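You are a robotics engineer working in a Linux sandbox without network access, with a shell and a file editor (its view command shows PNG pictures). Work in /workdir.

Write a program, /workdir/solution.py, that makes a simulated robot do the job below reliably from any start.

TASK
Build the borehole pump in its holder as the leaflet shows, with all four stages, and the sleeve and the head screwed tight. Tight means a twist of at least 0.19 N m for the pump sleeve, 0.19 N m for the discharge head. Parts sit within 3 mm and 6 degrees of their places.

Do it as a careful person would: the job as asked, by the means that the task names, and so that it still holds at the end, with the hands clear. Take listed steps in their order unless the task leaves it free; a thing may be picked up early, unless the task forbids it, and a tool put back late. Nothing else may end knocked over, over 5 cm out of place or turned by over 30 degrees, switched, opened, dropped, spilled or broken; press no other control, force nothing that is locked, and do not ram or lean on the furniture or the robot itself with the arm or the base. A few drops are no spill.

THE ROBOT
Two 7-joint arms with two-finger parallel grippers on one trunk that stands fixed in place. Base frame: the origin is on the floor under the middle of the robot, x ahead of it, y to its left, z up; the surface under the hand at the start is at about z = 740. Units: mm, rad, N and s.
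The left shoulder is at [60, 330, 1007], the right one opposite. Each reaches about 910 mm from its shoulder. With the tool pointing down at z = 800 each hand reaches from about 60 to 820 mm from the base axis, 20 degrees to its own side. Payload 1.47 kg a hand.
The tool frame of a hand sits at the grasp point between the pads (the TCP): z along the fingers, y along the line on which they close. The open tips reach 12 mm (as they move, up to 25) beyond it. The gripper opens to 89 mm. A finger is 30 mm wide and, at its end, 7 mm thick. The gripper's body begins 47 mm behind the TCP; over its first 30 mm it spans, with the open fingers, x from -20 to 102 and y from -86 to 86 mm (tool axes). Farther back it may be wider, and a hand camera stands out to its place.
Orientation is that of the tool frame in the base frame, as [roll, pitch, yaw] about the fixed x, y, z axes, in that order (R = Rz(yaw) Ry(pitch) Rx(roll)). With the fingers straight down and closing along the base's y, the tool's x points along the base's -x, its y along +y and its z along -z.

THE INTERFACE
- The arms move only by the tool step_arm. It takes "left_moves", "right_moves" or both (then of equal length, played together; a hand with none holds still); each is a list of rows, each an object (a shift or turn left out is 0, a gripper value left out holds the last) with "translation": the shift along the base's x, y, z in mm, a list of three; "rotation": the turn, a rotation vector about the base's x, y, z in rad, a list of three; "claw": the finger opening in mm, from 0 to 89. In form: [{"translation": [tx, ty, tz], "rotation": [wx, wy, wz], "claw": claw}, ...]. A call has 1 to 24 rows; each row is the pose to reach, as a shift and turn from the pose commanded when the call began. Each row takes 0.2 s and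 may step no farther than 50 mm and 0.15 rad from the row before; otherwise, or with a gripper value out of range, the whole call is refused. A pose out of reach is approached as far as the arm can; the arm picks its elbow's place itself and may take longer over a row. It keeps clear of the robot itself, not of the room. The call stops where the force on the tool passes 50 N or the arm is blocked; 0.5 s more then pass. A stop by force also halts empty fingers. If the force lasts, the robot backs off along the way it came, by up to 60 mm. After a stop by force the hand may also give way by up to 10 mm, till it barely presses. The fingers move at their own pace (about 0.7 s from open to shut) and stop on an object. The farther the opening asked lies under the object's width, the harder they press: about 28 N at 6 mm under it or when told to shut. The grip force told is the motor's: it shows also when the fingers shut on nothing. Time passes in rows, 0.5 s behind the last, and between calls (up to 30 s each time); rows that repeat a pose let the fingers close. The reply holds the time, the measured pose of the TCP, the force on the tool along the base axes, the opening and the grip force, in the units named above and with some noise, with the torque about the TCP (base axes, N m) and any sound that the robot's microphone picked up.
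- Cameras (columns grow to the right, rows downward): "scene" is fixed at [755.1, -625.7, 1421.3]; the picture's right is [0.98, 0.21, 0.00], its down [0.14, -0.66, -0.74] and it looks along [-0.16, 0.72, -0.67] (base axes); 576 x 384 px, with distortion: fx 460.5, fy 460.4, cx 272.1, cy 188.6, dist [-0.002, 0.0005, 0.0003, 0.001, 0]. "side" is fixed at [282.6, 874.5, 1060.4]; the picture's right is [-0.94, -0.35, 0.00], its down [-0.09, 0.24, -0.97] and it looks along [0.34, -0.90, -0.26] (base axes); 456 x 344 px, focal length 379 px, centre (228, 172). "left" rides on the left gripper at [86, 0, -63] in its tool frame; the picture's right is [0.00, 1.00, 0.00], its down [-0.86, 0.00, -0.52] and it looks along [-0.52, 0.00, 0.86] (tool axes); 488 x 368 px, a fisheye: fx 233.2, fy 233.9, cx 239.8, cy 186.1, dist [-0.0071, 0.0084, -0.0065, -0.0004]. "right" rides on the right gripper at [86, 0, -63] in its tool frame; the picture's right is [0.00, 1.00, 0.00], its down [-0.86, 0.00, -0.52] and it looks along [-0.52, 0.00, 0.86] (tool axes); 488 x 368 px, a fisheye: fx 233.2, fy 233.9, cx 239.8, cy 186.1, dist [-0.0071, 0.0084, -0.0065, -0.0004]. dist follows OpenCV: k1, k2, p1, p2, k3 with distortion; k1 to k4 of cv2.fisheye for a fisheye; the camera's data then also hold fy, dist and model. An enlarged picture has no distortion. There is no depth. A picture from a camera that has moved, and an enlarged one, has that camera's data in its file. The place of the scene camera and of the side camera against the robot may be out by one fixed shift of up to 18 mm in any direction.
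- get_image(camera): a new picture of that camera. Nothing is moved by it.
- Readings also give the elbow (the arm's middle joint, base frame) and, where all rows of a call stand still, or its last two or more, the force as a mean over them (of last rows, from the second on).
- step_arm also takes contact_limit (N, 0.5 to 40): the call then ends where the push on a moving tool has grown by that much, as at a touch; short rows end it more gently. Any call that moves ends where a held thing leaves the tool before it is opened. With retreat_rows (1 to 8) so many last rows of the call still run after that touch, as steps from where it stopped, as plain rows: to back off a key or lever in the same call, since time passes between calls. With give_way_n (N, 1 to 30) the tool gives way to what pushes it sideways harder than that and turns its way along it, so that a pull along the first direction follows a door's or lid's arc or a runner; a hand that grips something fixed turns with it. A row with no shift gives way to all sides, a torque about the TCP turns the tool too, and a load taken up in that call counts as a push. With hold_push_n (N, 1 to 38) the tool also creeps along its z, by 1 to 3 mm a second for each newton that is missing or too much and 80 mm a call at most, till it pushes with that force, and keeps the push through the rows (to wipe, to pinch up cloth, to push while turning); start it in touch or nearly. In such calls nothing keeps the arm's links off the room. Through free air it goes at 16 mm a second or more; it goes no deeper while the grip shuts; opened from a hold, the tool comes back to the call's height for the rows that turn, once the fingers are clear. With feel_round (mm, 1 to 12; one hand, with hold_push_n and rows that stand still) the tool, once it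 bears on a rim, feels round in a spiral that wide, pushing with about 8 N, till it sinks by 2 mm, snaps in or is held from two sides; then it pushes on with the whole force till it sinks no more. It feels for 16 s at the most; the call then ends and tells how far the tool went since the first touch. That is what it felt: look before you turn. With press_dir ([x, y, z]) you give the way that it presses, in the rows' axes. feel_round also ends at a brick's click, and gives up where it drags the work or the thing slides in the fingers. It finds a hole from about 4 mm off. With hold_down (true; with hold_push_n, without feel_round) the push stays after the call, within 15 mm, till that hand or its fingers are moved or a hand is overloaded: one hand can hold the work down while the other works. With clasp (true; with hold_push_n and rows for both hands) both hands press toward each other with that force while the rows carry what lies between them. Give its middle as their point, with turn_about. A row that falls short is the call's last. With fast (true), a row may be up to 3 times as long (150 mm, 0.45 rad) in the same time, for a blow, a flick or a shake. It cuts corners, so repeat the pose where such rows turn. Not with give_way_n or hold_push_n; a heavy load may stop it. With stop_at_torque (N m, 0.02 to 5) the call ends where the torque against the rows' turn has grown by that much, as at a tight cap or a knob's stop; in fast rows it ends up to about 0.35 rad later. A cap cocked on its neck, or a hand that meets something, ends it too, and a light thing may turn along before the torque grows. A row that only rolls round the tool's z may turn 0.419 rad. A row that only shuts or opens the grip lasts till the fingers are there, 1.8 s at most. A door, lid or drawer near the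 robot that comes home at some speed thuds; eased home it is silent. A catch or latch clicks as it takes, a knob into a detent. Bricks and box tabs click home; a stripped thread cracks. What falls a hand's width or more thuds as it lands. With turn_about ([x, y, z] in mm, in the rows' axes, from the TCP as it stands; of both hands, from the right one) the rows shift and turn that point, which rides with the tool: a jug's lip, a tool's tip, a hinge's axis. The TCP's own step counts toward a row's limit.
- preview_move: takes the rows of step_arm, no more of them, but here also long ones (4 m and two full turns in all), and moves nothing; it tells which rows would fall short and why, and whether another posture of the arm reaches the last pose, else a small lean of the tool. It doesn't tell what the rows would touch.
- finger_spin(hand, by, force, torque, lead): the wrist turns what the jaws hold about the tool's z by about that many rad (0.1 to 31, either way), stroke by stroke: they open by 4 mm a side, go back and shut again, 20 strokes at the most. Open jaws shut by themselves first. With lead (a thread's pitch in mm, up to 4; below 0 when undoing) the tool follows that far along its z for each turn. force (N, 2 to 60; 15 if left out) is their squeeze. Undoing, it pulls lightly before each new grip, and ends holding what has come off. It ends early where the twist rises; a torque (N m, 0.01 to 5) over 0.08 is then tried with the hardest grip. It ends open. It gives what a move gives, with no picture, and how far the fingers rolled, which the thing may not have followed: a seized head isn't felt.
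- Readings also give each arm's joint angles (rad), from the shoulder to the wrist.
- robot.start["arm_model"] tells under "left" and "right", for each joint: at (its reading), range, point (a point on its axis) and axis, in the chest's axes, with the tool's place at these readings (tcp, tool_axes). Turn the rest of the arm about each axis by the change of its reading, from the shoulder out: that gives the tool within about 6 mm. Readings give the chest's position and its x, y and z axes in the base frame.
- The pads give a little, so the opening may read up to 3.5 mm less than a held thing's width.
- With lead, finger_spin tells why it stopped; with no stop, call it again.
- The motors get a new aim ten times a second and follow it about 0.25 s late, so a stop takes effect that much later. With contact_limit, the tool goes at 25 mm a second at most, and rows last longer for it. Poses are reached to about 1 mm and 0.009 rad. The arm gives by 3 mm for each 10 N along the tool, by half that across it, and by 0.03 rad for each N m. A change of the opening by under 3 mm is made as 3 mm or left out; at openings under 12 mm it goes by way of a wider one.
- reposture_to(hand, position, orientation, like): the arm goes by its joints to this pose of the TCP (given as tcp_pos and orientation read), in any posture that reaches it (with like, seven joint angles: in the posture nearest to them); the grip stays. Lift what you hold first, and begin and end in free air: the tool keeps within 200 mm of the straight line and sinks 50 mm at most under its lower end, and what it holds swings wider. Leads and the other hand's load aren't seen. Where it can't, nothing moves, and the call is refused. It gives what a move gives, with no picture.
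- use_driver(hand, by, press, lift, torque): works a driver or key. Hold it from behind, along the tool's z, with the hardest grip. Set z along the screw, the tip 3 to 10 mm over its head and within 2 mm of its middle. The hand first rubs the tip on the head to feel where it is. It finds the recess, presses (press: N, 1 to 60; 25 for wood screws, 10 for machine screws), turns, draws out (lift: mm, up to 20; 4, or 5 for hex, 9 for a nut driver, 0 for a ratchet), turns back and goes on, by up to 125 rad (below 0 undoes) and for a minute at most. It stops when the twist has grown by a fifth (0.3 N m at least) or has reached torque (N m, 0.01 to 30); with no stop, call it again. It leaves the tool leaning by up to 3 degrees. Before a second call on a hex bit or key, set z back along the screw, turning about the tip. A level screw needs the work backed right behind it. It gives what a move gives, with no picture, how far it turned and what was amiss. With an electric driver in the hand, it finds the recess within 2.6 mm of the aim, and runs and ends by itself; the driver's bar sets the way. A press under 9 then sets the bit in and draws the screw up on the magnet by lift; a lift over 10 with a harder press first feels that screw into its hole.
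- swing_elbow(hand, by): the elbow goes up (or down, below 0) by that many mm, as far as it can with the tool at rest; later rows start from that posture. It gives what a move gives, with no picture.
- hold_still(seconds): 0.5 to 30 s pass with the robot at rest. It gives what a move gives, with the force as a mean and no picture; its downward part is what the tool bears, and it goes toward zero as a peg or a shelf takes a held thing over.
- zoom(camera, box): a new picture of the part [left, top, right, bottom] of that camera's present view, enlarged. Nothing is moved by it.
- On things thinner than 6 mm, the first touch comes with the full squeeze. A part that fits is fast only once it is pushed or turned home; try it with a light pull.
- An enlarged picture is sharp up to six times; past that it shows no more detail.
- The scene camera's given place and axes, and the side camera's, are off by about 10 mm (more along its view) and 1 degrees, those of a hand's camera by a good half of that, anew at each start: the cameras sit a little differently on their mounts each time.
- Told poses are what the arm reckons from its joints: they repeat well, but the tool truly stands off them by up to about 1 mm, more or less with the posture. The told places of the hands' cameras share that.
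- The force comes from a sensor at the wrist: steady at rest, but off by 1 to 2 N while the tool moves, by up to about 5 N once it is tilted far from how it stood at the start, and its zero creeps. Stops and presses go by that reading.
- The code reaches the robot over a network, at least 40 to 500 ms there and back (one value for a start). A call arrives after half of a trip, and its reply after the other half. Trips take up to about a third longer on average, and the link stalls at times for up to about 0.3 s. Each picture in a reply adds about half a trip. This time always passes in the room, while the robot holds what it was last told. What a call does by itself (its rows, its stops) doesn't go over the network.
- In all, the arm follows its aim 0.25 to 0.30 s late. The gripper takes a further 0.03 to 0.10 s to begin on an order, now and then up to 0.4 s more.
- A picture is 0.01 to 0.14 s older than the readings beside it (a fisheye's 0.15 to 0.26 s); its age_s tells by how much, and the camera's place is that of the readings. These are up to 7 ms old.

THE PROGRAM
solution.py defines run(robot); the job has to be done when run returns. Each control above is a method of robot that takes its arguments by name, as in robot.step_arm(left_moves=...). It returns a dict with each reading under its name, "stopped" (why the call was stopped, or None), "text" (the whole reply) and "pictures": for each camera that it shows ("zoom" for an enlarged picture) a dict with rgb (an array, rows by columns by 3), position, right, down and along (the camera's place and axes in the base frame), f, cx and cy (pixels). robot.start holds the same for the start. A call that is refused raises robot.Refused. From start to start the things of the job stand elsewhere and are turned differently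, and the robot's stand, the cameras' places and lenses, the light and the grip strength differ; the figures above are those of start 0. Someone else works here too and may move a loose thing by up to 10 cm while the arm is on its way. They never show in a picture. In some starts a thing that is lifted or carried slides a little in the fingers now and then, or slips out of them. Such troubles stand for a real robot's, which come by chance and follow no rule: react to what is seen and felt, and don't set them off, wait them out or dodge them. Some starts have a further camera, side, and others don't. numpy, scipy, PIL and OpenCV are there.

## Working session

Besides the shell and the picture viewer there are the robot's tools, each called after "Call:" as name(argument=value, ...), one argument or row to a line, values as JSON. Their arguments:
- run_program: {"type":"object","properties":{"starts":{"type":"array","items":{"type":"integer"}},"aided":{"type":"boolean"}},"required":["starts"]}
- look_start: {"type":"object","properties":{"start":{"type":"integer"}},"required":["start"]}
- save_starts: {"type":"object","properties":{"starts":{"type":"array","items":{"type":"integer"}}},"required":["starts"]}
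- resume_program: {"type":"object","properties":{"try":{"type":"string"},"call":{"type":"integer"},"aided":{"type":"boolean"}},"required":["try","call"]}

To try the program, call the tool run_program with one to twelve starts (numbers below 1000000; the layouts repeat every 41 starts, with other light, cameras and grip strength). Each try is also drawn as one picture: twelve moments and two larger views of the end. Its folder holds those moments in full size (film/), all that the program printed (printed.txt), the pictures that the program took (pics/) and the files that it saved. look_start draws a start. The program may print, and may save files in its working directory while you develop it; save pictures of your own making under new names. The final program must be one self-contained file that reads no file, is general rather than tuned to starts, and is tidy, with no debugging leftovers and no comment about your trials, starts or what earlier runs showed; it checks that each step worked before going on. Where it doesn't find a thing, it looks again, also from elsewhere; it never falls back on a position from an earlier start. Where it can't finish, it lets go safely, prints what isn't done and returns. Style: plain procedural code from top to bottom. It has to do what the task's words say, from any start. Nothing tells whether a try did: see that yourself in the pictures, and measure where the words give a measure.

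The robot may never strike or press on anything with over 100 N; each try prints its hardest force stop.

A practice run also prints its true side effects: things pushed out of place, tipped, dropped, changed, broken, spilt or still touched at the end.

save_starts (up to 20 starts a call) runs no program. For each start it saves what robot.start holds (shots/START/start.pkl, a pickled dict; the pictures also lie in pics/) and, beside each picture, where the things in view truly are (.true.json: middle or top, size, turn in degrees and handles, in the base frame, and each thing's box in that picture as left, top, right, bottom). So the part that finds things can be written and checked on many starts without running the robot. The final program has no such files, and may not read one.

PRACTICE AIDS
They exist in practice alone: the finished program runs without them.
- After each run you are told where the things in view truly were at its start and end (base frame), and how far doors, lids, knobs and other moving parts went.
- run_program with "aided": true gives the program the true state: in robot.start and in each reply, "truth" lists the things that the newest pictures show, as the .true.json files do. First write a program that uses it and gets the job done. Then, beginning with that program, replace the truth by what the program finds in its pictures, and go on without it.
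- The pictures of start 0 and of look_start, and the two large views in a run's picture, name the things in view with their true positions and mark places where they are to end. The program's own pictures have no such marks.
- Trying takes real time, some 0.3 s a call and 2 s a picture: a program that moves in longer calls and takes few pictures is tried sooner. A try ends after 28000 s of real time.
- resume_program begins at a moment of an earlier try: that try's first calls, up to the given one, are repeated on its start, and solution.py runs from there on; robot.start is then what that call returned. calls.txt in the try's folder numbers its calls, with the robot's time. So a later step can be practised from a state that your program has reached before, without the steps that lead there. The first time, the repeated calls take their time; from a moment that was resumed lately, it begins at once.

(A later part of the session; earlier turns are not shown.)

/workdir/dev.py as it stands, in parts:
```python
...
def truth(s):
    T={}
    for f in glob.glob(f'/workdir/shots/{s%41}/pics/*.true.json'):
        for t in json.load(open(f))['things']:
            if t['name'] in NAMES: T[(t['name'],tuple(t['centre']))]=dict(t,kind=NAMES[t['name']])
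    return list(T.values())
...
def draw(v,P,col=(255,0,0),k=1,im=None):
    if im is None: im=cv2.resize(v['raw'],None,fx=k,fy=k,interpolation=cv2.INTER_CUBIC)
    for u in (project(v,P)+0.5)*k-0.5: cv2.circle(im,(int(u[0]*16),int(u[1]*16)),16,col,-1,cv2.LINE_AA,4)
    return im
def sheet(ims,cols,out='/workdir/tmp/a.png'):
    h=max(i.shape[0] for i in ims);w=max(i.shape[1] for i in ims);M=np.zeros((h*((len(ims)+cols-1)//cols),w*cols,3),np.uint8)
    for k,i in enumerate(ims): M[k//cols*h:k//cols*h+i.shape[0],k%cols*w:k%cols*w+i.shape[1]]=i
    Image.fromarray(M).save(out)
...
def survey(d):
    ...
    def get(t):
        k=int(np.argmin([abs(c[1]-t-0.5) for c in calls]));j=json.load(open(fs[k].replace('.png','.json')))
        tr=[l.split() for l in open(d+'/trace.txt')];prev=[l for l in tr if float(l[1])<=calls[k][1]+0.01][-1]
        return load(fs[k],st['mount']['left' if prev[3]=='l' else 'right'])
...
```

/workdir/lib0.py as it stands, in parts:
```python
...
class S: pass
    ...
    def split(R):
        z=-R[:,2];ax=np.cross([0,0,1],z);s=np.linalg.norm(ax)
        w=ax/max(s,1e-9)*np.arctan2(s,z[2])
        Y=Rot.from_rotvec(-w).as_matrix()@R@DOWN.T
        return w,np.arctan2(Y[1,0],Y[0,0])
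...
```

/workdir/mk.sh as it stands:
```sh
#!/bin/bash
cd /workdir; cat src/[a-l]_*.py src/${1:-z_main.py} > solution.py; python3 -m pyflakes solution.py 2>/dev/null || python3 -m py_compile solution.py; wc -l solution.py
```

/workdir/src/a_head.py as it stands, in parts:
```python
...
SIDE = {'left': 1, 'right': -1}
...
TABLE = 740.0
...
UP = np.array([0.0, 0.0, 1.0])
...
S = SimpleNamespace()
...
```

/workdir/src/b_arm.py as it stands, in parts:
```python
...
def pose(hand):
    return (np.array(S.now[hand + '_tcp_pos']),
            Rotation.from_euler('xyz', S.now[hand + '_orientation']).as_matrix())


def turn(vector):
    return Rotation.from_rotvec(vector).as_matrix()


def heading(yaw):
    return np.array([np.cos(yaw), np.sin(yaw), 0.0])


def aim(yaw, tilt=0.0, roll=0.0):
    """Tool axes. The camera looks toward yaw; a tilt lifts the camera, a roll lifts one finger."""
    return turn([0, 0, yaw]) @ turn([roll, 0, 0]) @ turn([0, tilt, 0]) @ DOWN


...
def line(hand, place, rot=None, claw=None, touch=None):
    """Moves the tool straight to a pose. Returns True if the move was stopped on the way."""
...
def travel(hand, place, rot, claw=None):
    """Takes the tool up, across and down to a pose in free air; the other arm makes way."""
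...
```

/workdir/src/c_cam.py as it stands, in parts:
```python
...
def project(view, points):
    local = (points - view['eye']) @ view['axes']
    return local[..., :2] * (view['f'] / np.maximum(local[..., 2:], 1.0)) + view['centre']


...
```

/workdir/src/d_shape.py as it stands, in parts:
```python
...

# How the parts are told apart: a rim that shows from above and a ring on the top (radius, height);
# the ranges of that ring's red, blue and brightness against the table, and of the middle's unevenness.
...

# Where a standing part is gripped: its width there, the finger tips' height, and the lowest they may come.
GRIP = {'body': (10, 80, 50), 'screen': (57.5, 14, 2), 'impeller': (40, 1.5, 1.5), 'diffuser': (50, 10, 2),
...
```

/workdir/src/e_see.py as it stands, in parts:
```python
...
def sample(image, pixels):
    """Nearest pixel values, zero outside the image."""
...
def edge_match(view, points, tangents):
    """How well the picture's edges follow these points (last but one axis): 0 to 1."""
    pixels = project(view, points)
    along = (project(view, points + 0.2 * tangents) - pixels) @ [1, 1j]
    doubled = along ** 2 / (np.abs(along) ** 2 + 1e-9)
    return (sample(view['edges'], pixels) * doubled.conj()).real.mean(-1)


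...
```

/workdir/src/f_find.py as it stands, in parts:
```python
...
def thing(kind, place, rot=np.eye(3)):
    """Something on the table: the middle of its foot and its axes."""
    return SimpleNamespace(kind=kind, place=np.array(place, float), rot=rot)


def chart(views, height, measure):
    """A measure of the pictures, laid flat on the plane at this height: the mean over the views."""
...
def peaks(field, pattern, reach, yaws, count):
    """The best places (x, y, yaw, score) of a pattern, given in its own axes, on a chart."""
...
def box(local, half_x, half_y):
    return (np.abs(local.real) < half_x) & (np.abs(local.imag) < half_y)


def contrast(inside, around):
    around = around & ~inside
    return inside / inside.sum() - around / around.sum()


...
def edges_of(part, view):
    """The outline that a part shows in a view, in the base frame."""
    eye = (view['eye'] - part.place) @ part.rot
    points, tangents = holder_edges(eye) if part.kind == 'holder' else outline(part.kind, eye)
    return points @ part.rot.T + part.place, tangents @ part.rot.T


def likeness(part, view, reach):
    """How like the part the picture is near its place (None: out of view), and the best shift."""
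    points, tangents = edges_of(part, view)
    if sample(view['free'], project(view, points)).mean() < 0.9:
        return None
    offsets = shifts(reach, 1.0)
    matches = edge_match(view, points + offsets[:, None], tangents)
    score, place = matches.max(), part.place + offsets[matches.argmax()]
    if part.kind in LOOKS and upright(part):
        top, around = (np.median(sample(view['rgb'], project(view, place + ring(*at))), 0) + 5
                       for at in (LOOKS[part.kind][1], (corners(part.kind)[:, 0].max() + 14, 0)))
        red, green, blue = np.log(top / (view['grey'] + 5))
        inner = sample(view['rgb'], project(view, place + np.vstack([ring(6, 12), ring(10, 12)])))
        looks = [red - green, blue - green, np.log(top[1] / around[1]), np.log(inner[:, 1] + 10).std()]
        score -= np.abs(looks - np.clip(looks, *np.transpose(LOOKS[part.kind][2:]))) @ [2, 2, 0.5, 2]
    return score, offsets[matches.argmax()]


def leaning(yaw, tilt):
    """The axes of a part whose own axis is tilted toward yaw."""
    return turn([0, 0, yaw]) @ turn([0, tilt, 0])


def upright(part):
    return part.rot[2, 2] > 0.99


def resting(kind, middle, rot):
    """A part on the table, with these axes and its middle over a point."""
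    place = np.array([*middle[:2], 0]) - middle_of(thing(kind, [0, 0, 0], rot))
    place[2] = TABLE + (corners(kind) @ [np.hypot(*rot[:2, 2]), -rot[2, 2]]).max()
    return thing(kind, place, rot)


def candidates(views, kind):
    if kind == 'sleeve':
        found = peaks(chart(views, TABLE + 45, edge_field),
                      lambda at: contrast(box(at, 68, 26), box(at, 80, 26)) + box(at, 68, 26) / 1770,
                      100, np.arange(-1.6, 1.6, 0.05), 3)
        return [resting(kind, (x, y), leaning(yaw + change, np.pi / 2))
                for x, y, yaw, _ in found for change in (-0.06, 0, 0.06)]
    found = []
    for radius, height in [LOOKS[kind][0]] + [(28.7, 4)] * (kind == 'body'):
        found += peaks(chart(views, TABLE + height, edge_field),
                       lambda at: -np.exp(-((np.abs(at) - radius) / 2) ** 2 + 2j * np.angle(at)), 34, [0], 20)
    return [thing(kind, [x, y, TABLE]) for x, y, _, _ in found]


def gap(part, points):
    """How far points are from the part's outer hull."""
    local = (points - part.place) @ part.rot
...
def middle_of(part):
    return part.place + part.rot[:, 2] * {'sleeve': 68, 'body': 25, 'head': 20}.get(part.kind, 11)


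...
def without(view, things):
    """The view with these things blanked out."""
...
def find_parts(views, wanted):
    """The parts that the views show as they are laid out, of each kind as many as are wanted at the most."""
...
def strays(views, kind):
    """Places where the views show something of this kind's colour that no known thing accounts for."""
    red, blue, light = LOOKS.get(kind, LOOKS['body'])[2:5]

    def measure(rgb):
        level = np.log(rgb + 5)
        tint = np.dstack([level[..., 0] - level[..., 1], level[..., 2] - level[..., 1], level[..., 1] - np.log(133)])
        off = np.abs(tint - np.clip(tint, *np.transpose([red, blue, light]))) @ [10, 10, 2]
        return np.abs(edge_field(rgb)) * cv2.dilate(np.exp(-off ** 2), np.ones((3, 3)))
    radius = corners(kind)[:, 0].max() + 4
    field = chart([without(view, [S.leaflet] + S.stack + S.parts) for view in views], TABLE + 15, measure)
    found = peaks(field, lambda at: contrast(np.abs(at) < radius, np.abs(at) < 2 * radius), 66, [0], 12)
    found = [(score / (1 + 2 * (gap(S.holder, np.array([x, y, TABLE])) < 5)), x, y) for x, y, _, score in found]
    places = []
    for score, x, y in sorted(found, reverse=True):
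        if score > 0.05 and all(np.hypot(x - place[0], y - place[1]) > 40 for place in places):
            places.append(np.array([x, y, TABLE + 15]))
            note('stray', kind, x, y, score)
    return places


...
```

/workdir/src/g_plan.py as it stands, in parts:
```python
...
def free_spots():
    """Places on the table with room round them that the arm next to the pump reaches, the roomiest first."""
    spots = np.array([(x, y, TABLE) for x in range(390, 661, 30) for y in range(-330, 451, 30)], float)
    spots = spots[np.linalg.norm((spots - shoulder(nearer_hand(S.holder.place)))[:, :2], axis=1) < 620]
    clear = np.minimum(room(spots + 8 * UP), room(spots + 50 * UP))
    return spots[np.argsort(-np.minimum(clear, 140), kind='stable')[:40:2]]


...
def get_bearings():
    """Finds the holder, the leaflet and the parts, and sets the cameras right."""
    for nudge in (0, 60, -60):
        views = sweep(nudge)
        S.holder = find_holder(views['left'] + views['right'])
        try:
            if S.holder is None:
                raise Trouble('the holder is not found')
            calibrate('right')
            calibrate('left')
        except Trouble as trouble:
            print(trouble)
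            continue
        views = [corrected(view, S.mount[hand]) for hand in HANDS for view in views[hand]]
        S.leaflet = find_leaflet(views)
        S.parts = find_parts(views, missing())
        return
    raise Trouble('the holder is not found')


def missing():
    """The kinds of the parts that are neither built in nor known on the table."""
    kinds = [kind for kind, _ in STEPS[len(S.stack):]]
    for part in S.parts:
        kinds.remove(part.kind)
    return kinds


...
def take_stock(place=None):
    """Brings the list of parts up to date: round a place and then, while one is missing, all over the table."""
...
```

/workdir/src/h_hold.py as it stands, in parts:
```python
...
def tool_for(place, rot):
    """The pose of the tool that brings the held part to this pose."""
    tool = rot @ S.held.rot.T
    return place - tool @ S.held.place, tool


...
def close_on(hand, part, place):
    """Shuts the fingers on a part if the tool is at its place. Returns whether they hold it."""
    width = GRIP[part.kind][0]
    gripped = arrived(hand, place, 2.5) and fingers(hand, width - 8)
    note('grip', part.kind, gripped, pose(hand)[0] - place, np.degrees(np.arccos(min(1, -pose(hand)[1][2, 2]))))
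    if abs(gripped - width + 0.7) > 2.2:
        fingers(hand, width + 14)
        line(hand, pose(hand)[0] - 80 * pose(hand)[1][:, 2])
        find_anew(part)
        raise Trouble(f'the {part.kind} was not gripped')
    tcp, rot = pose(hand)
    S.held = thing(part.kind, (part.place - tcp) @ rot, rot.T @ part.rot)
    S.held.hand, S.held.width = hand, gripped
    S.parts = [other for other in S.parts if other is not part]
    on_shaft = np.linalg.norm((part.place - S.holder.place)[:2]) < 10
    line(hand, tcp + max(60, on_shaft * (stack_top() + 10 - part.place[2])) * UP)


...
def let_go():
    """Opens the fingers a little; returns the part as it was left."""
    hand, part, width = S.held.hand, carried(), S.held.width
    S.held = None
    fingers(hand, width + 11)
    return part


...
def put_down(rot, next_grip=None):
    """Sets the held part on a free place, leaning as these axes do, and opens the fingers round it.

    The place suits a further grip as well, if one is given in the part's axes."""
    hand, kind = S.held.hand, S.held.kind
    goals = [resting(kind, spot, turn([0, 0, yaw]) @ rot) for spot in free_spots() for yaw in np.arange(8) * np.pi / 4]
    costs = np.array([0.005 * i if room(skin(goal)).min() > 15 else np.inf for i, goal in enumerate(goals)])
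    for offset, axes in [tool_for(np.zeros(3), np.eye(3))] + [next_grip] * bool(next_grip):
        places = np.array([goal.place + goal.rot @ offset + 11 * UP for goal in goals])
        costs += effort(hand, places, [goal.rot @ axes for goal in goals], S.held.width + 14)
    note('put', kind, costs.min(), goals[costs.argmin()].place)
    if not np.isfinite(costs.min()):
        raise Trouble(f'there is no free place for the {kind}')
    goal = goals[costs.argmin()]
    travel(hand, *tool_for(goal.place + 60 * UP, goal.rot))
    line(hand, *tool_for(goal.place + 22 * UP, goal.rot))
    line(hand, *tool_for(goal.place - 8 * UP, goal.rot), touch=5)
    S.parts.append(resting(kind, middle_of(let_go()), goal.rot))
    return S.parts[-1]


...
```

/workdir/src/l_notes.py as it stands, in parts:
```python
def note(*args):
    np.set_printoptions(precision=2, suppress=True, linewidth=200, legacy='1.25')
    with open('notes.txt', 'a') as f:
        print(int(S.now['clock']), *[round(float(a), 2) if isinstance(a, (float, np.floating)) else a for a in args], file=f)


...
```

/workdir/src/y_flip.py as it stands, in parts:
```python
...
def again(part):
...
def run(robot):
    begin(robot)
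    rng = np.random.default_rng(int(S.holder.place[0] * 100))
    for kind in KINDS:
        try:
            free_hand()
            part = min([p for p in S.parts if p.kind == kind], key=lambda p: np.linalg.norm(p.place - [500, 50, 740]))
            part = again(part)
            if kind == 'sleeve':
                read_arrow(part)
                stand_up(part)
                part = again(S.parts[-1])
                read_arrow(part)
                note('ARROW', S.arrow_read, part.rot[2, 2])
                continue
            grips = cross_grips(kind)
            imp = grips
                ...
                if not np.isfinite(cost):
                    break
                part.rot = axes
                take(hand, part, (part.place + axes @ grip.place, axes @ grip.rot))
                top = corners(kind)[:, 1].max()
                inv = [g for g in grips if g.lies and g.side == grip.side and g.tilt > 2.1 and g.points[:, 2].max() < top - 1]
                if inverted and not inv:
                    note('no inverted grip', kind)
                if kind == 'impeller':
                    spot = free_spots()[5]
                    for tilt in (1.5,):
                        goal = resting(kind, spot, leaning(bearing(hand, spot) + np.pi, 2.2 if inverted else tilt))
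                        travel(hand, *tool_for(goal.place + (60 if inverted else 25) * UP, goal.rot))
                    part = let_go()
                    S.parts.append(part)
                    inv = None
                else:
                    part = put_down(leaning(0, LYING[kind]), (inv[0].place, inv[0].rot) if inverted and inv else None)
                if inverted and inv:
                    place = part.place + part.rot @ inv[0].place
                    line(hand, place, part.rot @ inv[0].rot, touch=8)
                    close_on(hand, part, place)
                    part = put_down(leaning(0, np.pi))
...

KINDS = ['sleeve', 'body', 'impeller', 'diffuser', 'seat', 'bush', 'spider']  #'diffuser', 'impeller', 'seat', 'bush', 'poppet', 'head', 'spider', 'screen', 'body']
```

```bash
cd /workdir && for d in runs/038*; do echo $d; grep -v -E " (locate|missing|stray) " $d/notes.txt | cut -c1-110; done
```

```text
runs/038_start135
43 mount right [ 6.89 -0.65 -2.77  1.56 -0.56  0.68] [620.42  77.67 740.  ] [0.93 0.83 0.86 0.94 0.99]
67 mount left [ 0.28 -0.56 -4.37  0.21 -0.24  0.56] [619.18  78.68 740.  ] [0.94 0.86 0.86 0.84 0.96]
67 [('impeller', 0.95), ('impeller', 0.94), ('poppet', 0.93), ('head', 0.86), ('impeller', 0.86), ('impeller',
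101 pose sleeve 0.21 [ 661.54 -217.67  756.04] 93.01
101 TRUE sleeve ([656.0, -198.0, 769.0], 90)
117 pose sleeve 0.03 [ 646.95 -137.13  792.69] 90.58
117 TRUE sleeve ([656.0, -198.0, 769.0], 90)
158 pose sleeve 0.18 [ 664.93 -239.23  774.39] 87.65
158 TRUE sleeve ([656.0, -198.0, 769.0], 90)
175 pose sleeve 0.05 [ 655.86 -156.28  816.94] 2.99
175 TRUE sleeve ([656.0, -198.0, 769.0], 90)
214 pose sleeve 0.02 [ 655.   -154.01  818.61] 177.47
214 TRUE sleeve ([656.0, -198.0, 769.0], 90)
230 pose sleeve 0.18 [ 665.74 -239.26  773.44] 87.38
230 TRUE sleeve ([656.0, -198.0, 769.0], 90)
230 TROUBLE list index out of range
256 pose body 0.21 [833.64 143.34 811.36] 95.47
256 TRUE body ([624.0, 199.0, 813.0], 0)
278 pose sleeve 0.28 [846.55 135.71 782.04] 88.15
278 TRUE sleeve ([656.0, -198.0, 769.0], 90)
319 pose body 0.8 [623.21 198.42 765.33] 0.07
319 TRUE body ([624.0, 199.0, 813.0], 0)
343 pose sleeve 0.16 [ 665.15 -235.27  776.35] 89.54
343 TRUE sleeve ([656.0, -198.0, 769.0], 90)
360 pose sleeve 0.07 [ 646.1  -134.6   795.66] 89.99
360 TRUE sleeve ([656.0, -198.0, 769.0], 90)
399 pose sleeve 0.04 [ 656.33 -156.71  816.1 ] 177.95
399 TRUE sleeve ([656.0, -198.0, 769.0], 90)
416 pose sleeve 0.16 [ 666.75 -242.48  776.2 ] 93.89
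416 TRUE sleeve ([656.0, -198.0, 769.0], 90)
416 FLIP body False 1.54
433 grip body 10.5 [ 0.25 -0.25 -0.84] 57.12
434 put body 0.2 [372.45  47.55 770.41]
467 pose body 0.5 [394.01  33.7  766.49] 97.06
467 TRUE body ([427.0, -1.0, 761.0], 97)
488 pose sleeve 0.2 [241.6  -71.69 787.08] 86.97
488 TRUE sleeve ([656.0, -198.0, 769.0], 90)
504 pose sleeve 0.05 [548.45 -66.69 803.87] 87.83
504 TRUE sleeve ([656.0, -198.0, 769.0], 90)
545 pose sleeve 0.17 [ 664.16 -237.9   773.22] 87.24
545 TRUE sleeve ([656.0, -198.0, 769.0], 90)
563 pose sleeve 0.05 [ 640.19 -145.3   809.59] 89.14
563 TRUE sleeve ([656.0, -198.0, 769.0], 90)
604 pose sleeve 0.06 [ 647.24 -136.44  793.65] 89.22
604 TRUE sleeve ([656.0, -198.0, 769.0], 90)
621 pose sleeve 0.21 [ 665.27 -236.9   773.22] 90.53
621 TRUE sleeve ([656.0, -198.0, 769.0], 90)
621 across body 0.65 left 3.14 1.2 True
638 grip body 10.8 [-0.29 -0.46  0.22] 28.3
639 put body 1.01 [390.  30. 740.]
675 pose body 0.79 [365.78   5.81 765.48] 0.16
675 TRUE body ([366.0, 6.0, 813.0], 0)
697 pose sleeve 0.21 [543.61 104.72 739.43] 91.12
697 TRUE sleeve ([656.0, -198.0, 769.0], 90)
714 pose sleeve 0.11 [575.43 -20.54 799.96] 178.78
714 TRUE sleeve ([656.0, -198.0, 769.0], 90)
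752 pose sleeve 0.17 [ 663.96 -238.16  772.  ] 88.37
752 TRUE sleeve ([656.0, -198.0, 769.0], 90)
768 pose sleeve 0.04 [ 656.46 -155.4   817.23] 177.06
768 TRUE sleeve ([656.0, -198.0, 769.0], 90)
809 pose sleeve 0.05 [ 646.96 -137.27  793.41] 89.15
809 TRUE sleeve ([656.0, -198.0, 769.0], 90)
825 pose sleeve 0.12 [ 656.08 -242.36  805.44] 4.17
825 TRUE sleeve ([656.0, -198.0, 769.0], 90)
825 STAND body True
851 pose impeller 0.82 [516.42 206.03 752.  ] 0.46
851 TRUE impeller ([517.0, 207.0, 749.0], 0)
867 pose sleeve 0.19 [264.02 235.7  743.62] 90.4
867 TRUE sleeve ([656.0, -198.0, 769.0], 90)
886 pose sleeve 0.04 [474.27 194.27 810.14] 2.58
886 TRUE sleeve ([656.0, -198.0, 769.0], 90)
924 pose sleeve 0.17 [ 665.22 -238.47  775.02] 87.19
924 TRUE sleeve ([656.0, -198.0, 769.0], 90)
941 pose sleeve 0.05 [ 656.05 -155.67  816.64] 177.2
941 TRUE sleeve ([656.0, -198.0, 769.0], 90)
983 pose sleeve 0.04 [ 654.4  -142.88  833.17] 0.85
983 TRUE sleeve ([656.0, -198.0, 769.0], 90)
1000 pose sleeve 0.16 [ 666.56 -242.94  775.19] 85.01
1000 TRUE sleeve ([656.0, -198.0, 769.0], 90)
1000 FLIP impeller False 0.92
1017 grip impeller 39.5 [ 0.48  0.01 -0.05] 0.15
1020 REFUSED reposture_to left [465.7276416642319, 359.1692436713518, 1039.9076655545553] it found no way ther
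1023 REFUSED reposture_to left [465.7276416642319, 359.1692436713518, 1039.9076655545553] it found no way ther
1029 TROUBLE the left hand does not reach its aim
1029 put impeller inf [400.95 390.72 759.85]
1029 TROUBLE there is no free place for the impeller
1029 put impeller inf [400.95 390.72 759.85]
1029 TROUBLE there is no free place for the impeller
1029 put impeller inf [400.95 390.72 759.85]
1029 TROUBLE there is no free place for the impeller
1029 put impeller inf [400.95 390.72 759.85]
1029 TROUBLE there is no free place for the impeller
runs/038_start136
43 mount right [ 0.87 -4.32 -3.42 -0.88  0.52 -0.35] [570.01 -20.59 740.  ] [0.93 0.83 0.9  0.94 0.91]
67 mount left [-0.46  2.41  1.51  1.01  0.19 -0.3 ] [570.49 -19.39 740.  ] [0.95 0.8  0.86 0.8  0.99]
67 [('impeller', 0.92), ('impeller', 0.91), ('poppet', 0.9), ('impeller', 0.88), ('seat', 0.87), ('diffuser', 
94 pose sleeve 0.28 [ 439.05 -109.7   727.62] 88.57
94 TRUE sleeve ([439.0, -127.0, 769.0], 90)
114 pose sleeve 0.14 [ 375.57 -121.67  760.31] 91.69
114 TRUE sleeve ([439.0, -127.0, 769.0], 90)
155 pose sleeve 0.13 [ 408.49 -165.93  782.41] 89.78
155 TRUE sleeve ([439.0, -127.0, 769.0], 90)
200 pose sleeve 0.3 [ 423.19 -143.11  766.07] 86.74
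200 TRUE sleeve ([439.0, -127.0, 769.0], 90)
220 pose sleeve 0.15 [503.24 170.64 770.11] 88.4
220 TRUE sleeve ([439.0, -127.0, 769.0], 90)
220 TROUBLE list index out of range
241 pose body 0.23 [466.45 -63.62 750.64] 87.39
241 TRUE body ([463.0, 131.0, 813.0], 0)
261 pose body 0.81 [463.17 131.26 765.62] 0.18
261 TRUE body ([463.0, 131.0, 813.0], 0)
278 pose sleeve 0.09 [448.96 -58.86 779.99] 2.46
278 TRUE sleeve ([439.0, -127.0, 769.0], 90)
294 pose sleeve 0.14 [503.51 169.76 770.63] 87.75
294 TRUE sleeve ([439.0, -127.0, 769.0], 90)
330 pose sleeve 0.27 [838.2  410.68 774.93] 86.38
330 TRUE sleeve ([439.0, -127.0, 769.0], 90)
350 pose sleeve 0.14 [ 433.28 -152.67  783.07] 86.73
350 TRUE sleeve ([439.0, -127.0, 769.0], 90)
395 pose sleeve 0.25 [ 421.25 -142.99  767.37] 87.85
395 TRUE sleeve ([439.0, -127.0, 769.0], 90)
408 pose sleeve 0.25 [838.16 410.32 774.13] 85.58
408 TRUE sleeve ([439.0, -127.0, 769.0], 90)
408 FLIP body False 1.61
424 grip body 11.6 [ 0.3   0.16 -0.24] 57.18
449 pose body 0.18 [ 499.52 -104.16  743.49] 96.24
449 TRUE body ([463.0, 131.0, 813.0], 0)
476 pose body 0.82 [463.82 131.63 765.54] 0.22
476 TRUE body ([463.0, 131.0, 813.0], 0)
499 pose sleeve 0.18 [ 470.71 -136.86  805.61] 93.26
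499 TRUE sleeve ([439.0, -127.0, 769.0], 90)
513 pose sleeve 0.17 [426.33  31.78 795.31] 1.42
513 TRUE sleeve ([439.0, -127.0, 769.0], 90)
548 pose sleeve 0.48 [839.04 393.13 779.64] 93.4
548 TRUE sleeve ([439.0, -127.0, 769.0], 90)
566 pose sleeve 0.15 [ 409.31 -167.97  781.39] 89.24
566 TRUE sleeve ([439.0, -127.0, 769.0], 90)
611 pose sleeve 0.3 [ 422.48 -142.91  766.96] 86.79
611 TRUE sleeve ([439.0, -127.0, 769.0], 90)
619 pose sleeve 0.53 [889.94   2.08 775.92] 92.51
619 TRUE sleeve ([439.0, -127.0, 769.0], 90)
619 TROUBLE the body was not gripped
639 pose impeller 0.85 [628.6   82.8  751.78] 0.99
639 TRUE impeller ([629.0, 83.0, 749.0], 0)
660 pose sleeve 0.4 [822.42 174.96 775.38] 91.41
660 TRUE sleeve ([439.0, -127.0, 769.0], 90)
679 pose sleeve 0.3 [842.62  25.6  773.48] 91.1
679 TRUE sleeve ([439.0, -127.0, 769.0], 90)
714 pose sleeve 0.46 [841.71 389.45 771.42] 89.66
714 TRUE sleeve ([439.0, -127.0, 769.0], 90)
734 pose sleeve 0.17 [ 434.03 -188.6   756.29] 86.18
734 TRUE sleeve ([439.0, -127.0, 769.0], 90)
777 pose sleeve 0.28 [ 423.87 -143.27  766.04] 86.08
777 TRUE sleeve ([439.0, -127.0, 769.0], 90)
788 pose sleeve 0.21 [831.95 411.49 768.07] 89.0
788 TRUE sleeve ([439.0, -127.0, 769.0], 90)
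788 FLIP impeller False 0.92
804 grip impeller 40.0 [0.95 0.39 0.55] 0.12
807 REFUSED reposture_to left [442.0882824064775, -227.33496976332174, 990.1842668065588] it found no way ther
815 TROUBLE the left hand does not reach its aim
815 put impeller inf [ 396.44 -158.84  759.79]
815 TROUBLE there is no free place for the impeller
815 put impeller inf [ 396.44 -158.84  759.79]
815 TROUBLE there is no free place for the impeller
815 put impeller inf [ 396.44 -158.84  759.79]
815 TROUBLE there is no free place for the impeller
815 put impeller inf [ 396.44 -158.84  759.79]
815 TROUBLE there is no free place for the impeller
```

```bash
cd /workdir && grep -h -o "('sleeve', [a-z0-9.(]*[0-9.]*" runs/03*/notes.txt | sed 's/.*[ (]//' | sort | tr '\n' ' '; echo;  grep -h -o "('body', [a-z0-9.(]*[0-9.]*" runs/03*/notes.txt | sed 's/.*[ (]//' | sort | tr '\n' ' '; echo; grep -h " locate " runs/03[6-8]*/notes.txt | awk '{print $3,$5}' | sort | awk '{a[$1]=a[$1]" "$2} END{for(k in a) print k,substr(a[k],1,90)}'
```

```text
0.35 0.4 0.46 0.54 0.55 0.57 0.59 0.6 0.6 0.61 0.61 0.61 0.62 0.62 0.63 0.63 0.64 0.64 0.65 0.67 0.68 0.68 0.68 0.68 0.69 0.69 0.71 0.71 0.74 0.75 0.76 
0.51 0.63 0.69 0.69 0.7 0.71 0.71 0.71 0.72 0.72 0.72 0.73 0.73 0.73 0.74 0.76 0.77 0.77 0.78 0.78 0.79 0.8 0.82 0.82 0.83 0.83 0.83 0.84 0.85 0.86 
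spider  0.71 0.76 0.77 0.77 0.8 0.8 0.8 0.81 0.82 0.85
screen  0.51 0.61 0.68 0.72 0.8
poppet  0.86 0.87 0.87 0.88 0.9 0.92 0.93 0.93 0.96
diffuser  0.46 0.53 0.57 0.59 0.6 0.62 0.62 0.63 0.64 0.64 0.65 0.67 0.68 0.69 0.7 0.71 0.72 0.74 0
body  0.56 0.67 0.71 0.73 0.75 0.76 0.78 0.79 0.84 0.84 0.87
seat  0.86 0.87 0.88 0.89 0.96
bush  0.75 0.78 0.83 0.86 0.86 0.88
impeller  0.8 0.81 0.83 0.83 0.83 0.84 0.84 0.85 0.87 0.88 0.88 0.88 0.89 0.93
head  0.66 0.66 0.71 0.71 0.73 0.8 0.83
sleeve  0.46 0.51 0.56 0.61 0.61 0.66 0.68 0.7 0.77
```

```bash
cd /workdir && grep -H -i -E "again|stopped" runs/0[23]*/printed.txt | cut -c1-150 | head -50; grep -l "('sleeve', [a-z0-9.(]*0.\(35\|4\|46\))" runs/03*/notes.txt
```

```text
runs/020_start0/printed.txt:['strokes: 5', 'stopped: the twist at the wrist rose to the torque asked for']
runs/021_start0/printed.txt:twist -0.069 t 530.3 p [569.9, 80.6, 916.7] o [-3.136, -0.011, 0.532] F [0.5, -0.4, -0.3] M [0.04, 0.0, -0.06] w 58.0 27.8
runs/021_start0/printed.txt:['stopped in row 3 (right hand): the torque grew by the amount asked; the commanded pose is now the measured one']
runs/021_start0/printed.txt:lower t 552.8 p [569.8, 81.1, 946.6] o [-3.138, 0.003, 0.698] F [-0.7, -1.4, -2.5] M [0.08, 0.03, 0.03] w 56.0 23.8 stop s
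runs/021_start0/printed.txt:["stopped in row 6 (right hand): the force on the tool changed by as much as was asked; the commanded pose now lies on the
runs/021_start0/printed.txt:['strokes: 2', 'stopped: the twist at the wrist rose to the torque asked for']
runs/021_start0/printed.txt:stopped: the twist at the wrist rose to the torque asked for
runs/021_start0/printed.txt:{'stopped': 'the twist at the wrist rose to the torque asked for', 'clock': 637.1, 'left_tcp_pos': [399.8, 430.0, 1029.0],
runs/034_start123/printed.txt:stopped None
runs/036_start125/printed.txt:Trying again: the diffuser was not gripped.
runs/036_start125/printed.txt:Trying again: the diffuser does not go onto its seat.
runs/036_start125/printed.txt:Trying again: the diffuser does not go onto its seat.
runs/036_start125/printed.txt:Stopped: the diffuser could not be built in. Not done: diffuser, spider, bush, seat, poppet, sleeve, head
runs/036_start127/printed.txt:Trying again: -9 is not a number from 0 to 368.
runs/036_start128/printed.txt:Trying again: the diffuser was not gripped.
runs/036_start128/printed.txt:Trying again: the diffuser does not go onto its seat.
runs/036_start128/printed.txt:Trying again: the spider does not go onto its seat.
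runs/036_start128/printed.txt:Trying again: the spider does not go onto its seat.
runs/036_start128/printed.txt:Trying again: the spider does not go onto its seat.
runs/036_start128/printed.txt:Trying again: the spider slipped out of the fingers.
runs/036_start128/printed.txt:Trying again: the spider does not go onto its seat.
runs/036_start128/printed.txt:Stopped: the spider could not be built in. Not done: spider, bush, seat, poppet, sleeve, head
runs/032_start124/notes.txt
runs/032_start125/notes.txt
runs/036_start125/notes.txt
```

```bash
cd /workdir && grep -H -E "TROUBLE" runs/0[23][0-9]*/notes.txt | grep -v "^runs/03[5-9]" | cut -c1-130 | head -30; cat > t26.py <<'E'
from dev import *
ims=[]
for d in ('runs/032_start124','runs/036_start125','runs/032_start125'):
    V=survey(d);T=[t for t in truth(int(d.split('start')[1])) if t['kind']=='sleeve'][0]
    p=resting('sleeve',T['centre'],leaning(np.radians(T['yaw']+90),np.pi/2))
    for v in V:
        r=likeness(p,v,6)
        if r:
            print(d,r);u=project(v,middle_of(p)[None])[0].astype(int)
            im=draw(v,edges_of(p,v)[0]+r[1],k=1);im=np.pad(im,((150,150),(150,150),(0,0)))
            ims.append(cv2.resize(im[u[1]:u[1]+300,u[0]:u[0]+300],(450,450)))
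sheet(ims,3)
E
python3 t26.py
```

```text
runs/030_start50/notes.txt:643 TROUBLE the sleeve sits askew in the fingers
runs/030_start51/notes.txt:509 TROUBLE the poppet was not gripped
runs/030_start51/notes.txt:603 TROUBLE the sleeve sits askew in the fingers
runs/030_start82/notes.txt:248 TROUBLE the diffuser was not gripped
runs/030_start82/notes.txt:607 TROUBLE the sleeve sits askew in the fingers
runs/030_start95/notes.txt:163 TROUBLE the impeller was not gripped
runs/030_start95/notes.txt:534 TROUBLE there is no way to grip the poppet
runs/030_start95/notes.txt:534 TROUBLE there is no way to grip the poppet
runs/030_start95/notes.txt:534 TROUBLE there is no way to grip the poppet
runs/031_start107/notes.txt:357 TROUBLE the diffuser slipped out of the fingers
runs/031_start107/notes.txt:383 TROUBLE the diffuser was not gripped
runs/031_start107/notes.txt:473 TROUBLE the diffuser is no longer where it was
runs/031_start107/notes.txt:486 TROUBLE the diffuser is no longer where it was
runs/031_start107/notes.txt:500 TROUBLE the diffuser is no longer where it was
runs/031_start95/notes.txt:258 TROUBLE the diffuser was not gripped
runs/031_start95/notes.txt:598 TROUBLE the left hand does not reach its aim
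runs/031_start98/notes.txt:457 TROUBLE the bush does not go onto its seat
runs/031_start99/notes.txt:133 TROUBLE the body is not found
runs/031_start99/notes.txt:192 TROUBLE the body is not found
runs/031_start99/notes.txt:249 TROUBLE the body is not found
runs/032_start123/notes.txt:152 TROUBLE the screen was not gripped
runs/032_start123/notes.txt:173 TROUBLE the screen slipped out of the fingers
runs/032_start123/notes.txt:689 TROUBLE the sleeve is no longer where it was
runs/032_start123/notes.txt:703 TROUBLE the sleeve is no longer where it was
runs/032_start123/notes.txt:765 TROUBLE the sleeve is no longer where it was
runs/032_start125/notes.txt:508 TROUBLE the right hand does not reach its aim
runs/032_start125/notes.txt:525 TROUBLE the right hand does not reach its aim
runs/032_start125/notes.txt:542 TROUBLE the right hand does not reach its aim
runs/032_start127/notes.txt:430 TROUBLE the left hand does not reach its aim
runs/032_start128/notes.txt:581 TROUBLE the sleeve is no longer where it was
runs/032_start124 (np.float64(0.3940327241324894), array([-1.,  1.,  0.]))
runs/036_start125 (np.float64(0.37251926701268323), array([1., 1., 0.]))
runs/032_start125 (np.float64(0.35022583005922897), array([4., 2., 0.]))
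```

View /workdir/tmp/a.png

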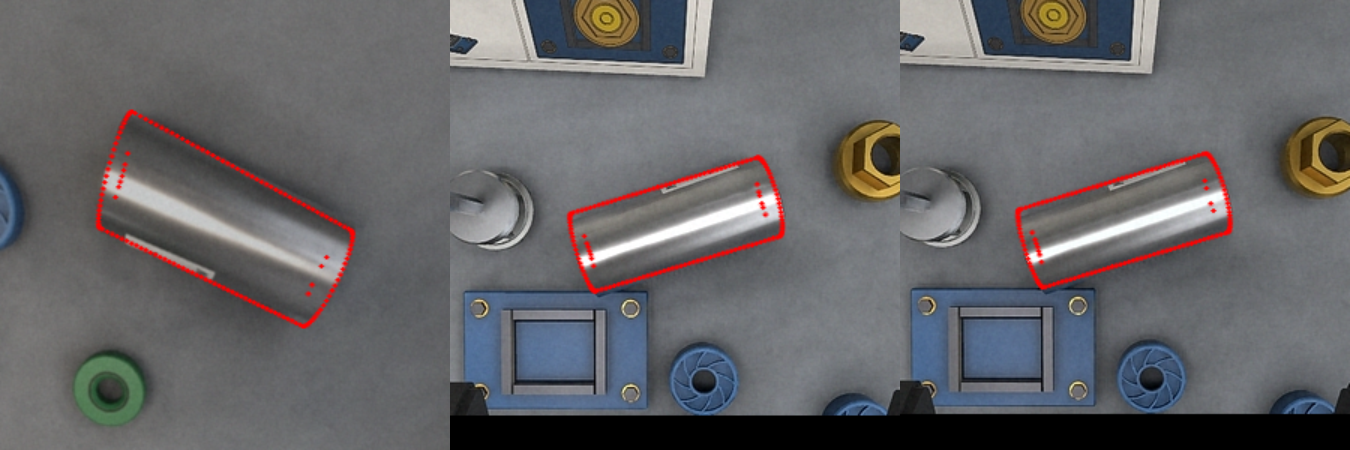

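```bash
cd /workdir && python3 - <<'E'
def sub(p,a,b):
    s=open(p).read(); assert s.count(a)==1,(p,a,s.count(a)); open(p,'w').write(s.replace(a,b))
f='src/f_find.py'
sub(f,"""def candidates(views, kind):
    if kind == 'sleeve':
        found = peaks(chart(views, TABLE + 45, edge_field),
                      lambda at: contrast(box(at, 68, 26), box(at, 80, 26)) + box(at, 68, 26) / 1770,
                      100, np.arange(-1.6, 1.6, 0.05), 3)
        return [resting(kind, (x, y), leaning(yaw + change, np.pi / 2))
                for x, y, yaw, _ in found for change in (-0.06, 0, 0.06)]
    found = []
    for radius, height in [LOOKS[kind][0]] + [(28.7, 4)] * (kind == 'body'):
        found += peaks(chart(views, TABLE + height, edge_field),
                       lambda at: -np.exp(-((np.abs(at) - radius) / 2) ** 2 + 2j * np.angle(at)), 34, [0], 20)
    return [thing(kind, [x, y, TABLE]) for x, y, _, _ in found]
""","""def candidates(views, kind):
    \"\"\"Poses worth a closer test: standing where a rim shows, and for the sleeve lying as well.\"\"\"
    parts = []
    for radius, height in RIMS[kind]:
        found = peaks(chart(views, TABLE + height, edge_field),
                      lambda at: -np.exp(-((np.abs(at) - radius) / 2) ** 2 + 2j * np.angle(at)), 34, [0],
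                      3 if kind == 'sleeve' else 20)
        parts += [thing(kind, [x, y, TABLE]) for x, y, _, _ in found]
    if kind == 'sleeve':
        found = peaks(chart(views, TABLE + 45, edge_field),
                      lambda at: contrast(box(at, 68, 26), box(at, 80, 26)) + box(at, 68, 26) / 1770,
                      100, np.arange(-1.6, 1.6, 0.05), 3)
        parts += [resting(kind, (x, y), leaning(yaw + change, np.pi / 2))
                  for x, y, yaw, _ in found for change in (-0.06, 0, 0.06)]
    return parts
""")
sub(f,"for at in (LOOKS[part.kind][1], (corners","for at in (LOOKS[part.kind][0], (corners")
sub(f,"*np.transpose(LOOKS[part.kind][2:])))","*np.transpose(LOOKS[part.kind][1:])))")
sub(f,"LOOKS.get(kind, LOOKS['body'])[2:5]","LOOKS[kind][1:4]")
d='src/d_shape.py'
s=open(d).read()
a=s.index("# How the parts are told apart");b=s.index("# Where a standing part is gripped")
s=s[:a]+"""# Rims that show from above, as (radius, height).
RIMS = {'body': [(24.5, 46), (28.7, 4)], 'screen': [(27.5, 24)], 'impeller': [(19.9, 9)], 'diffuser': [(24.8, 19)],
        'spider': [(24.8, 15)], 'bush': [(8.7, 23)], 'seat': [(25, 17)], 'poppet': [(15, 10)],
        'sleeve': [(27.5, 136)], 'head': [(28.5, 22)]}
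# How the parts are told apart: a ring on the top (radius, height); the ranges of that ring's red, blue
# and brightness against the table, and of the middle's unevenness.
LOOKS = {
    'body': ((15, 46), (-0.06, 0.05), (-0.07, 0.07), (-0.4, 0.9), (0.17, 9)),
    'screen': ((27.5, 24), (-0.06, 0.05), (-0.07, 0.07), (-0.4, 0.9), (0, 0.07)),
    'impeller': ((16, 9.4), (-0.04, 0.07), (-0.16, -0.04), (0.3, 0.8), (0, 9)),
    'diffuser': ((17, 17), (-0.5, -0.12), (0.13, 0.4), (-0.5, 0.1), (0, 9)),
    'spider': ((16, 12), (-0.05, 0.1), (-0.1, 0.05), (-2.5, -0.6), (0, 9)),
    'bush': ((6.8, 24), (-0.05, 0.28), (-0.8, -0.1), (-0.5, 0.8), (0, 9)),
    'seat': ((20, 18), (-0.7, -0.28), (-0.55, -0.28), (-0.2, 0.4), (0, 9)),
    'poppet': ((9, 12.3), (0.08, 0.22), (-1.3, -0.7), (0.0, 0.5), (0, 9)),
    'head': ((25, 24), (0.05, 0.32), (-1.0, -0.25), (-0.6, 0.7), (0, 9)),
}

"""+s[b:]
open(d,'w').write(s)
E
cat > t26.py <<'E'
from dev import *
import dev
for d in sorted(glob.glob('runs/03[2678]_start*')):
    V=survey(d);T=[t for t in truth(int(d.split('start')[1])) if t['kind']=='sleeve'][0]
    V=[without(v,[S.leaflet]) for v in V];row=[]
    for v in V:
        best={}
        for p in candidates([v],'sleeve'):
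            if gap(S.holder, middle_of(p) * [1, 1, 0] + TABLE * UP) == 0: continue
            r=likeness(p,v,10)
            if r:
                ok=np.linalg.norm(middle_of(p)+r[1]-T['centre'])<12
                key='T' if ok else 'U' if upright(p) else 'L'
                best[key]=max(best.get(key,0),r[0])
        row.append(best)
    print(d[5:],*[k+' '+' '.join('%.2f'%x for x in sorted([b[k] for b in row if k in b])[::-1][:3]) for k in 'TUL'],sep=' | ')
E
python3 t26.py
```

```text
032_start123 | T 0.71 | U 0.41 0.39 0.36 | L 0.19 0.16 0.15
032_start124 | T 0.47 0.42 | U 0.25 0.24 0.24 | L 0.18 0.14 0.10
032_start125 | T 0.30 | U 0.27 0.27 0.26 | L 0.32 0.25 0.19
032_start126 | T 0.64 0.60 | U 0.34 0.26 0.23 | L 0.22 0.20 0.19
032_start127 | T 0.63 | U 0.32 0.30 0.25 | L 0.44 0.37 0.27
032_start128 | T 0.68 0.66 | U 0.28 0.21 0.20 | L 0.53 0.18 0.16
032_start129 | T 0.64 0.62 | U 0.35 0.30 0.27 | L 0.31 0.29 0.25
032_start130 | T 0.60 0.59 | U 0.37 0.26 0.25 | L 0.39 0.37 0.23
032_start131 | T 0.74 0.62 0.59 | U 0.32 0.29 0.29 | L 0.46 0.45 0.34
032_start132 | T 0.58 0.51 | U 0.34 0.26 0.24 | L 0.24 0.21 0.18
036_start125 | T 0.34 | U 0.28 0.27 0.25 | L 0.32 0.20 0.18
036_start127 | T 0.62 | U 0.30 0.30 0.30 | L 0.45 0.42 0.40
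036_start128 | T 0.69 0.66 | U 0.28 0.25 0.21 | L 0.48 0.17 0.13
037_start133 | T 0.67 | U 0.28 0.26 0.23 | L 0.30 0.25 0.16
037_start134 | T 0.77 0.70 | U 0.35 0.28 0.27 | L 0.42 0.21 0.21
038_start135 | T 0.63 0.62 0.34 | U 0.37 0.26 0.25 | L 0.32 0.31 0.19
038_start136 | T 0.70 | U 0.28 0.28 0.26 | L 0.29 0.26 0.24
```

```bash
cd /workdir && cat > t26.py <<'E'
from dev import *
import dev
def wall(sleeve, view):
    eye = (view['eye'] - sleeve.place) @ sleeve.rot
    angles = np.arctan2(eye[1], eye[0]) + np.linspace(-1.15, 1.15, 24)
    return sleeve.place + np.array([[29 * heading(angle) + z * UP for z in range(12, 125, 2)] for angle in angles]) @ sleeve.rot.T
for d in sorted(glob.glob('runs/03[2678]_start*')):
    V=survey(d);T=[t for t in truth(int(d.split('start')[1])) if t['kind']=='sleeve'][0]
    V=[without(v,[S.leaflet]) for v in V];row={k:[] for k in 'TUL'}
    for v in V:
        for p in candidates([v],'sleeve'):
            if gap(S.holder, middle_of(p) * [1, 1, 0] + TABLE * UP) == 0: continue
            r=likeness(p,v,10)
            if r:
                p.place=p.place+r[1];off=np.linalg.norm(middle_of(p)-T['centre'])
                key='T' if off<12 else 'U' if upright(p) else 'L'
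                sh=edge_match(v,wall(p,v),p.rot[:,2]).mean()
                row[key].append((r[0]+0.5*sh,r[0],sh,off))
    print(d[5:],*[k+' '+' '.join('(%.2f %.2f %.2f %d)'%x for x in sorted(row[k])[::-1][:1+(k=='L')]) for k in 'TUL'],sep=' | ')
E
python3 t26.py
```

```text
032_start123 | T (0.94 0.71 0.46 1) | U (0.66 0.41 0.49 464) | L (0.31 0.19 0.22 320) (0.29 0.19 0.20 321)
032_start124 | T (0.71 0.47 0.48 2) | U (0.31 0.24 0.14 421) | L (0.26 0.16 0.19 423) (0.23 0.18 0.11 422)
032_start125 | T (0.60 0.30 0.59 4) | U (0.34 0.27 0.15 78) | L (0.56 0.25 0.61 16) (0.53 0.25 0.57 17)
032_start126 | T (0.93 0.64 0.60 1) | U (0.48 0.34 0.27 222) | L (0.29 0.18 0.21 122) (0.29 0.17 0.24 122)
032_start127 | T (0.88 0.63 0.49 1) | U (0.31 0.30 0.02 169) | L (0.55 0.44 0.21 785) (0.53 0.44 0.18 783)
032_start128 | T (0.94 0.68 0.52 1) | U (0.28 0.28 -0.00 139) | L (0.81 0.53 0.55 18) (0.80 0.53 0.54 18)
032_start129 | T (0.94 0.62 0.64 8) | U (0.44 0.35 0.18 118) | L (0.41 0.29 0.23 53) (0.36 0.31 0.10 310)
032_start130 | T (0.92 0.59 0.66 2) | U (0.39 0.37 0.05 310) | L (0.68 0.39 0.57 30) (0.67 0.39 0.55 30)
032_start131 | T (1.01 0.74 0.54 2) | U (0.43 0.29 0.26 172) | L (0.71 0.46 0.49 16) (0.63 0.45 0.36 33)
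032_start132 | T (0.85 0.58 0.53 0) | U (0.50 0.34 0.31 498) | L (0.40 0.20 0.39 29) (0.39 0.20 0.38 29)
036_start125 | T (0.64 0.34 0.60 4) | U (0.36 0.28 0.15 79) | L (0.41 0.19 0.43 23) (0.39 0.18 0.43 54)
036_start127 | T (0.86 0.62 0.47 2) | U (0.31 0.30 0.01 170) | L (0.69 0.42 0.54 21) (0.55 0.45 0.21 783)
036_start128 | T (0.94 0.69 0.51 3) | U (0.29 0.28 0.00 154) | L (0.74 0.48 0.50 18) (0.72 0.47 0.51 18)
037_start133 | T (0.97 0.67 0.60 2) | U (0.30 0.28 0.05 515) | L (0.35 0.30 0.11 449) (0.31 0.26 0.09 447)
037_start134 | T (1.04 0.77 0.52 0) | U (0.28 0.28 -0.00 347) | L (0.69 0.42 0.54 15) (0.63 0.39 0.48 14)
038_start135 | T (0.93 0.63 0.61 4) | U (0.33 0.25 0.15 394) | L (0.52 0.32 0.40 20) (0.33 0.31 0.03 96)
038_start136 | T (1.03 0.70 0.68 2) | U (0.32 0.28 0.08 217) | L (0.56 0.29 0.54 28) (0.51 0.26 0.50 31)
```

```bash
cd /workdir && python3 - <<'E'
def sub(p,a,b):
    s=open(p).read(); assert s.count(a)==1,(p,a,s.count(a)); open(p,'w').write(s.replace(a,b))
f='src/f_find.py'
sub(f,"""def likeness(part, view, reach):""",'''def wall(sleeve, view):
    """Lines of points along the side of the sleeve that faces the camera."""
    eye = (view['eye'] - sleeve.place) @ sleeve.rot
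    angles = np.arctan2(eye[1], eye[0]) + np.linspace(-1.15, 1.15, 24)
    lines = np.array([[29 * heading(angle) + z * UP for z in range(12, 125, 2)] for angle in angles])
    return sleeve.place + lines @ sleeve.rot.T


def likeness(part, view, reach):''')
sub(f,"""    if part.kind in LOOKS and upright(part):
""","""    if part.kind == 'sleeve':
        sheen = edge_match(view, wall(part, view) + place - part.place, part.rot[:, 2]).mean()
        score += 0.5 * sheen - 0.2 - 0.1 * upright(part)
    elif upright(part):
""")
j='src/j_sleeve.py'
sub(j,"""    eye = (view['eye'] - sleeve.place) @ sleeve.rot
    angles = np.arctan2(eye[1], eye[0]) + np.linspace(-1.15, 1.15, 24)
    wall = np.array([[29 * heading(angle) + z * UP for z in range(12, 125, 2)] for angle in angles])
    level = np.log(sample(view['rgb'], project(view, sleeve.place + wall @ sleeve.rot.T)).mean(2) + 20)
""","""    level = np.log(sample(view['rgb'], project(view, wall(sleeve, view))).mean(2) + 20)
""")
sub(f,'''    red, blue, light = LOOKS[kind][1:4]
''','''    views = [without(view, [S.leaflet] + S.stack + S.parts) for view in views]
    if kind == 'sleeve':
        found = find_parts(views, [kind] * 2)
        note('stray sleeve', [(middle_of(part), part.score) for part in found])
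        return [middle_of(part) for part in found]
    red, blue, light = LOOKS[kind][1:4]
''')
sub(f,"chart([without(view, [S.leaflet] + S.stack + S.parts) for view in views], TABLE + 15, measure)","chart(views, TABLE + 15, measure)")
sub(f,"sample(view['free'], project(view, points)).mean() < 0.9","sample(view['free'], project(view, points)).mean() < (0.7 if part.kind == 'sleeve' else 0.9)")
g='src/g_plan.py'
sub(g,"""        S.parts = find_parts(views, missing())
""","""        S.parts = find_parts(views, missing())
        if missing():
            take_stock()
""")
h='src/h_hold.py'
sub(h,"abs(gripped - width + 0.7) > 2.2","abs(gripped - width + 0.5) > 2.6")
sub(h,"""    line(hand, *tool_for(goal.place + 22 * UP, goal.rot))
    line(hand, *tool_for(goal.place - 8 * UP, goal.rot), touch=5)
""","""    line(hand, *tool_for(goal.place - 45 * UP, goal.rot), touch=5)
""")
y='src/y_flip.py'
s=open(y).read()
a=s.index("                if kind == 'impeller':\n");b=s.index("                    part = let_go()")
s=s[:a]+"""                if kind == 'impeller':
                    spot = [p for p in free_spots() if SIDE[hand] * p[1] > -50][0]
                    travel(hand, spot + (125 if inverted else 70) * UP, aim(SIDE[hand] * np.pi / 2, 1.5 if inverted else 1.2))
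                    if inverted:
                        line(hand, pose(hand)[0], aim(SIDE[hand] * np.pi / 2, 1.5) @ turn([0, 0, 1.5]))
                        line(hand, pose(hand)[0], aim(SIDE[hand] * np.pi / 2, 1.5) @ turn([0, 0, 2.6]))
"""+s[b:]
s=s.replace("KINDS = ['sleeve', 'body', 'impeller', 'diffuser', 'seat', 'bush', 'spider']","KINDS = ['sleeve', 'impeller', 'impeller', 'diffuser']")
s=s.replace("""            part = again(part)
            if kind""","""            part = again(part) if kind == 'sleeve' else part
            if kind""")
open(y,'w').write(s)
E
./mk.sh y_flip.py
```

```text
1624 solution.py
```

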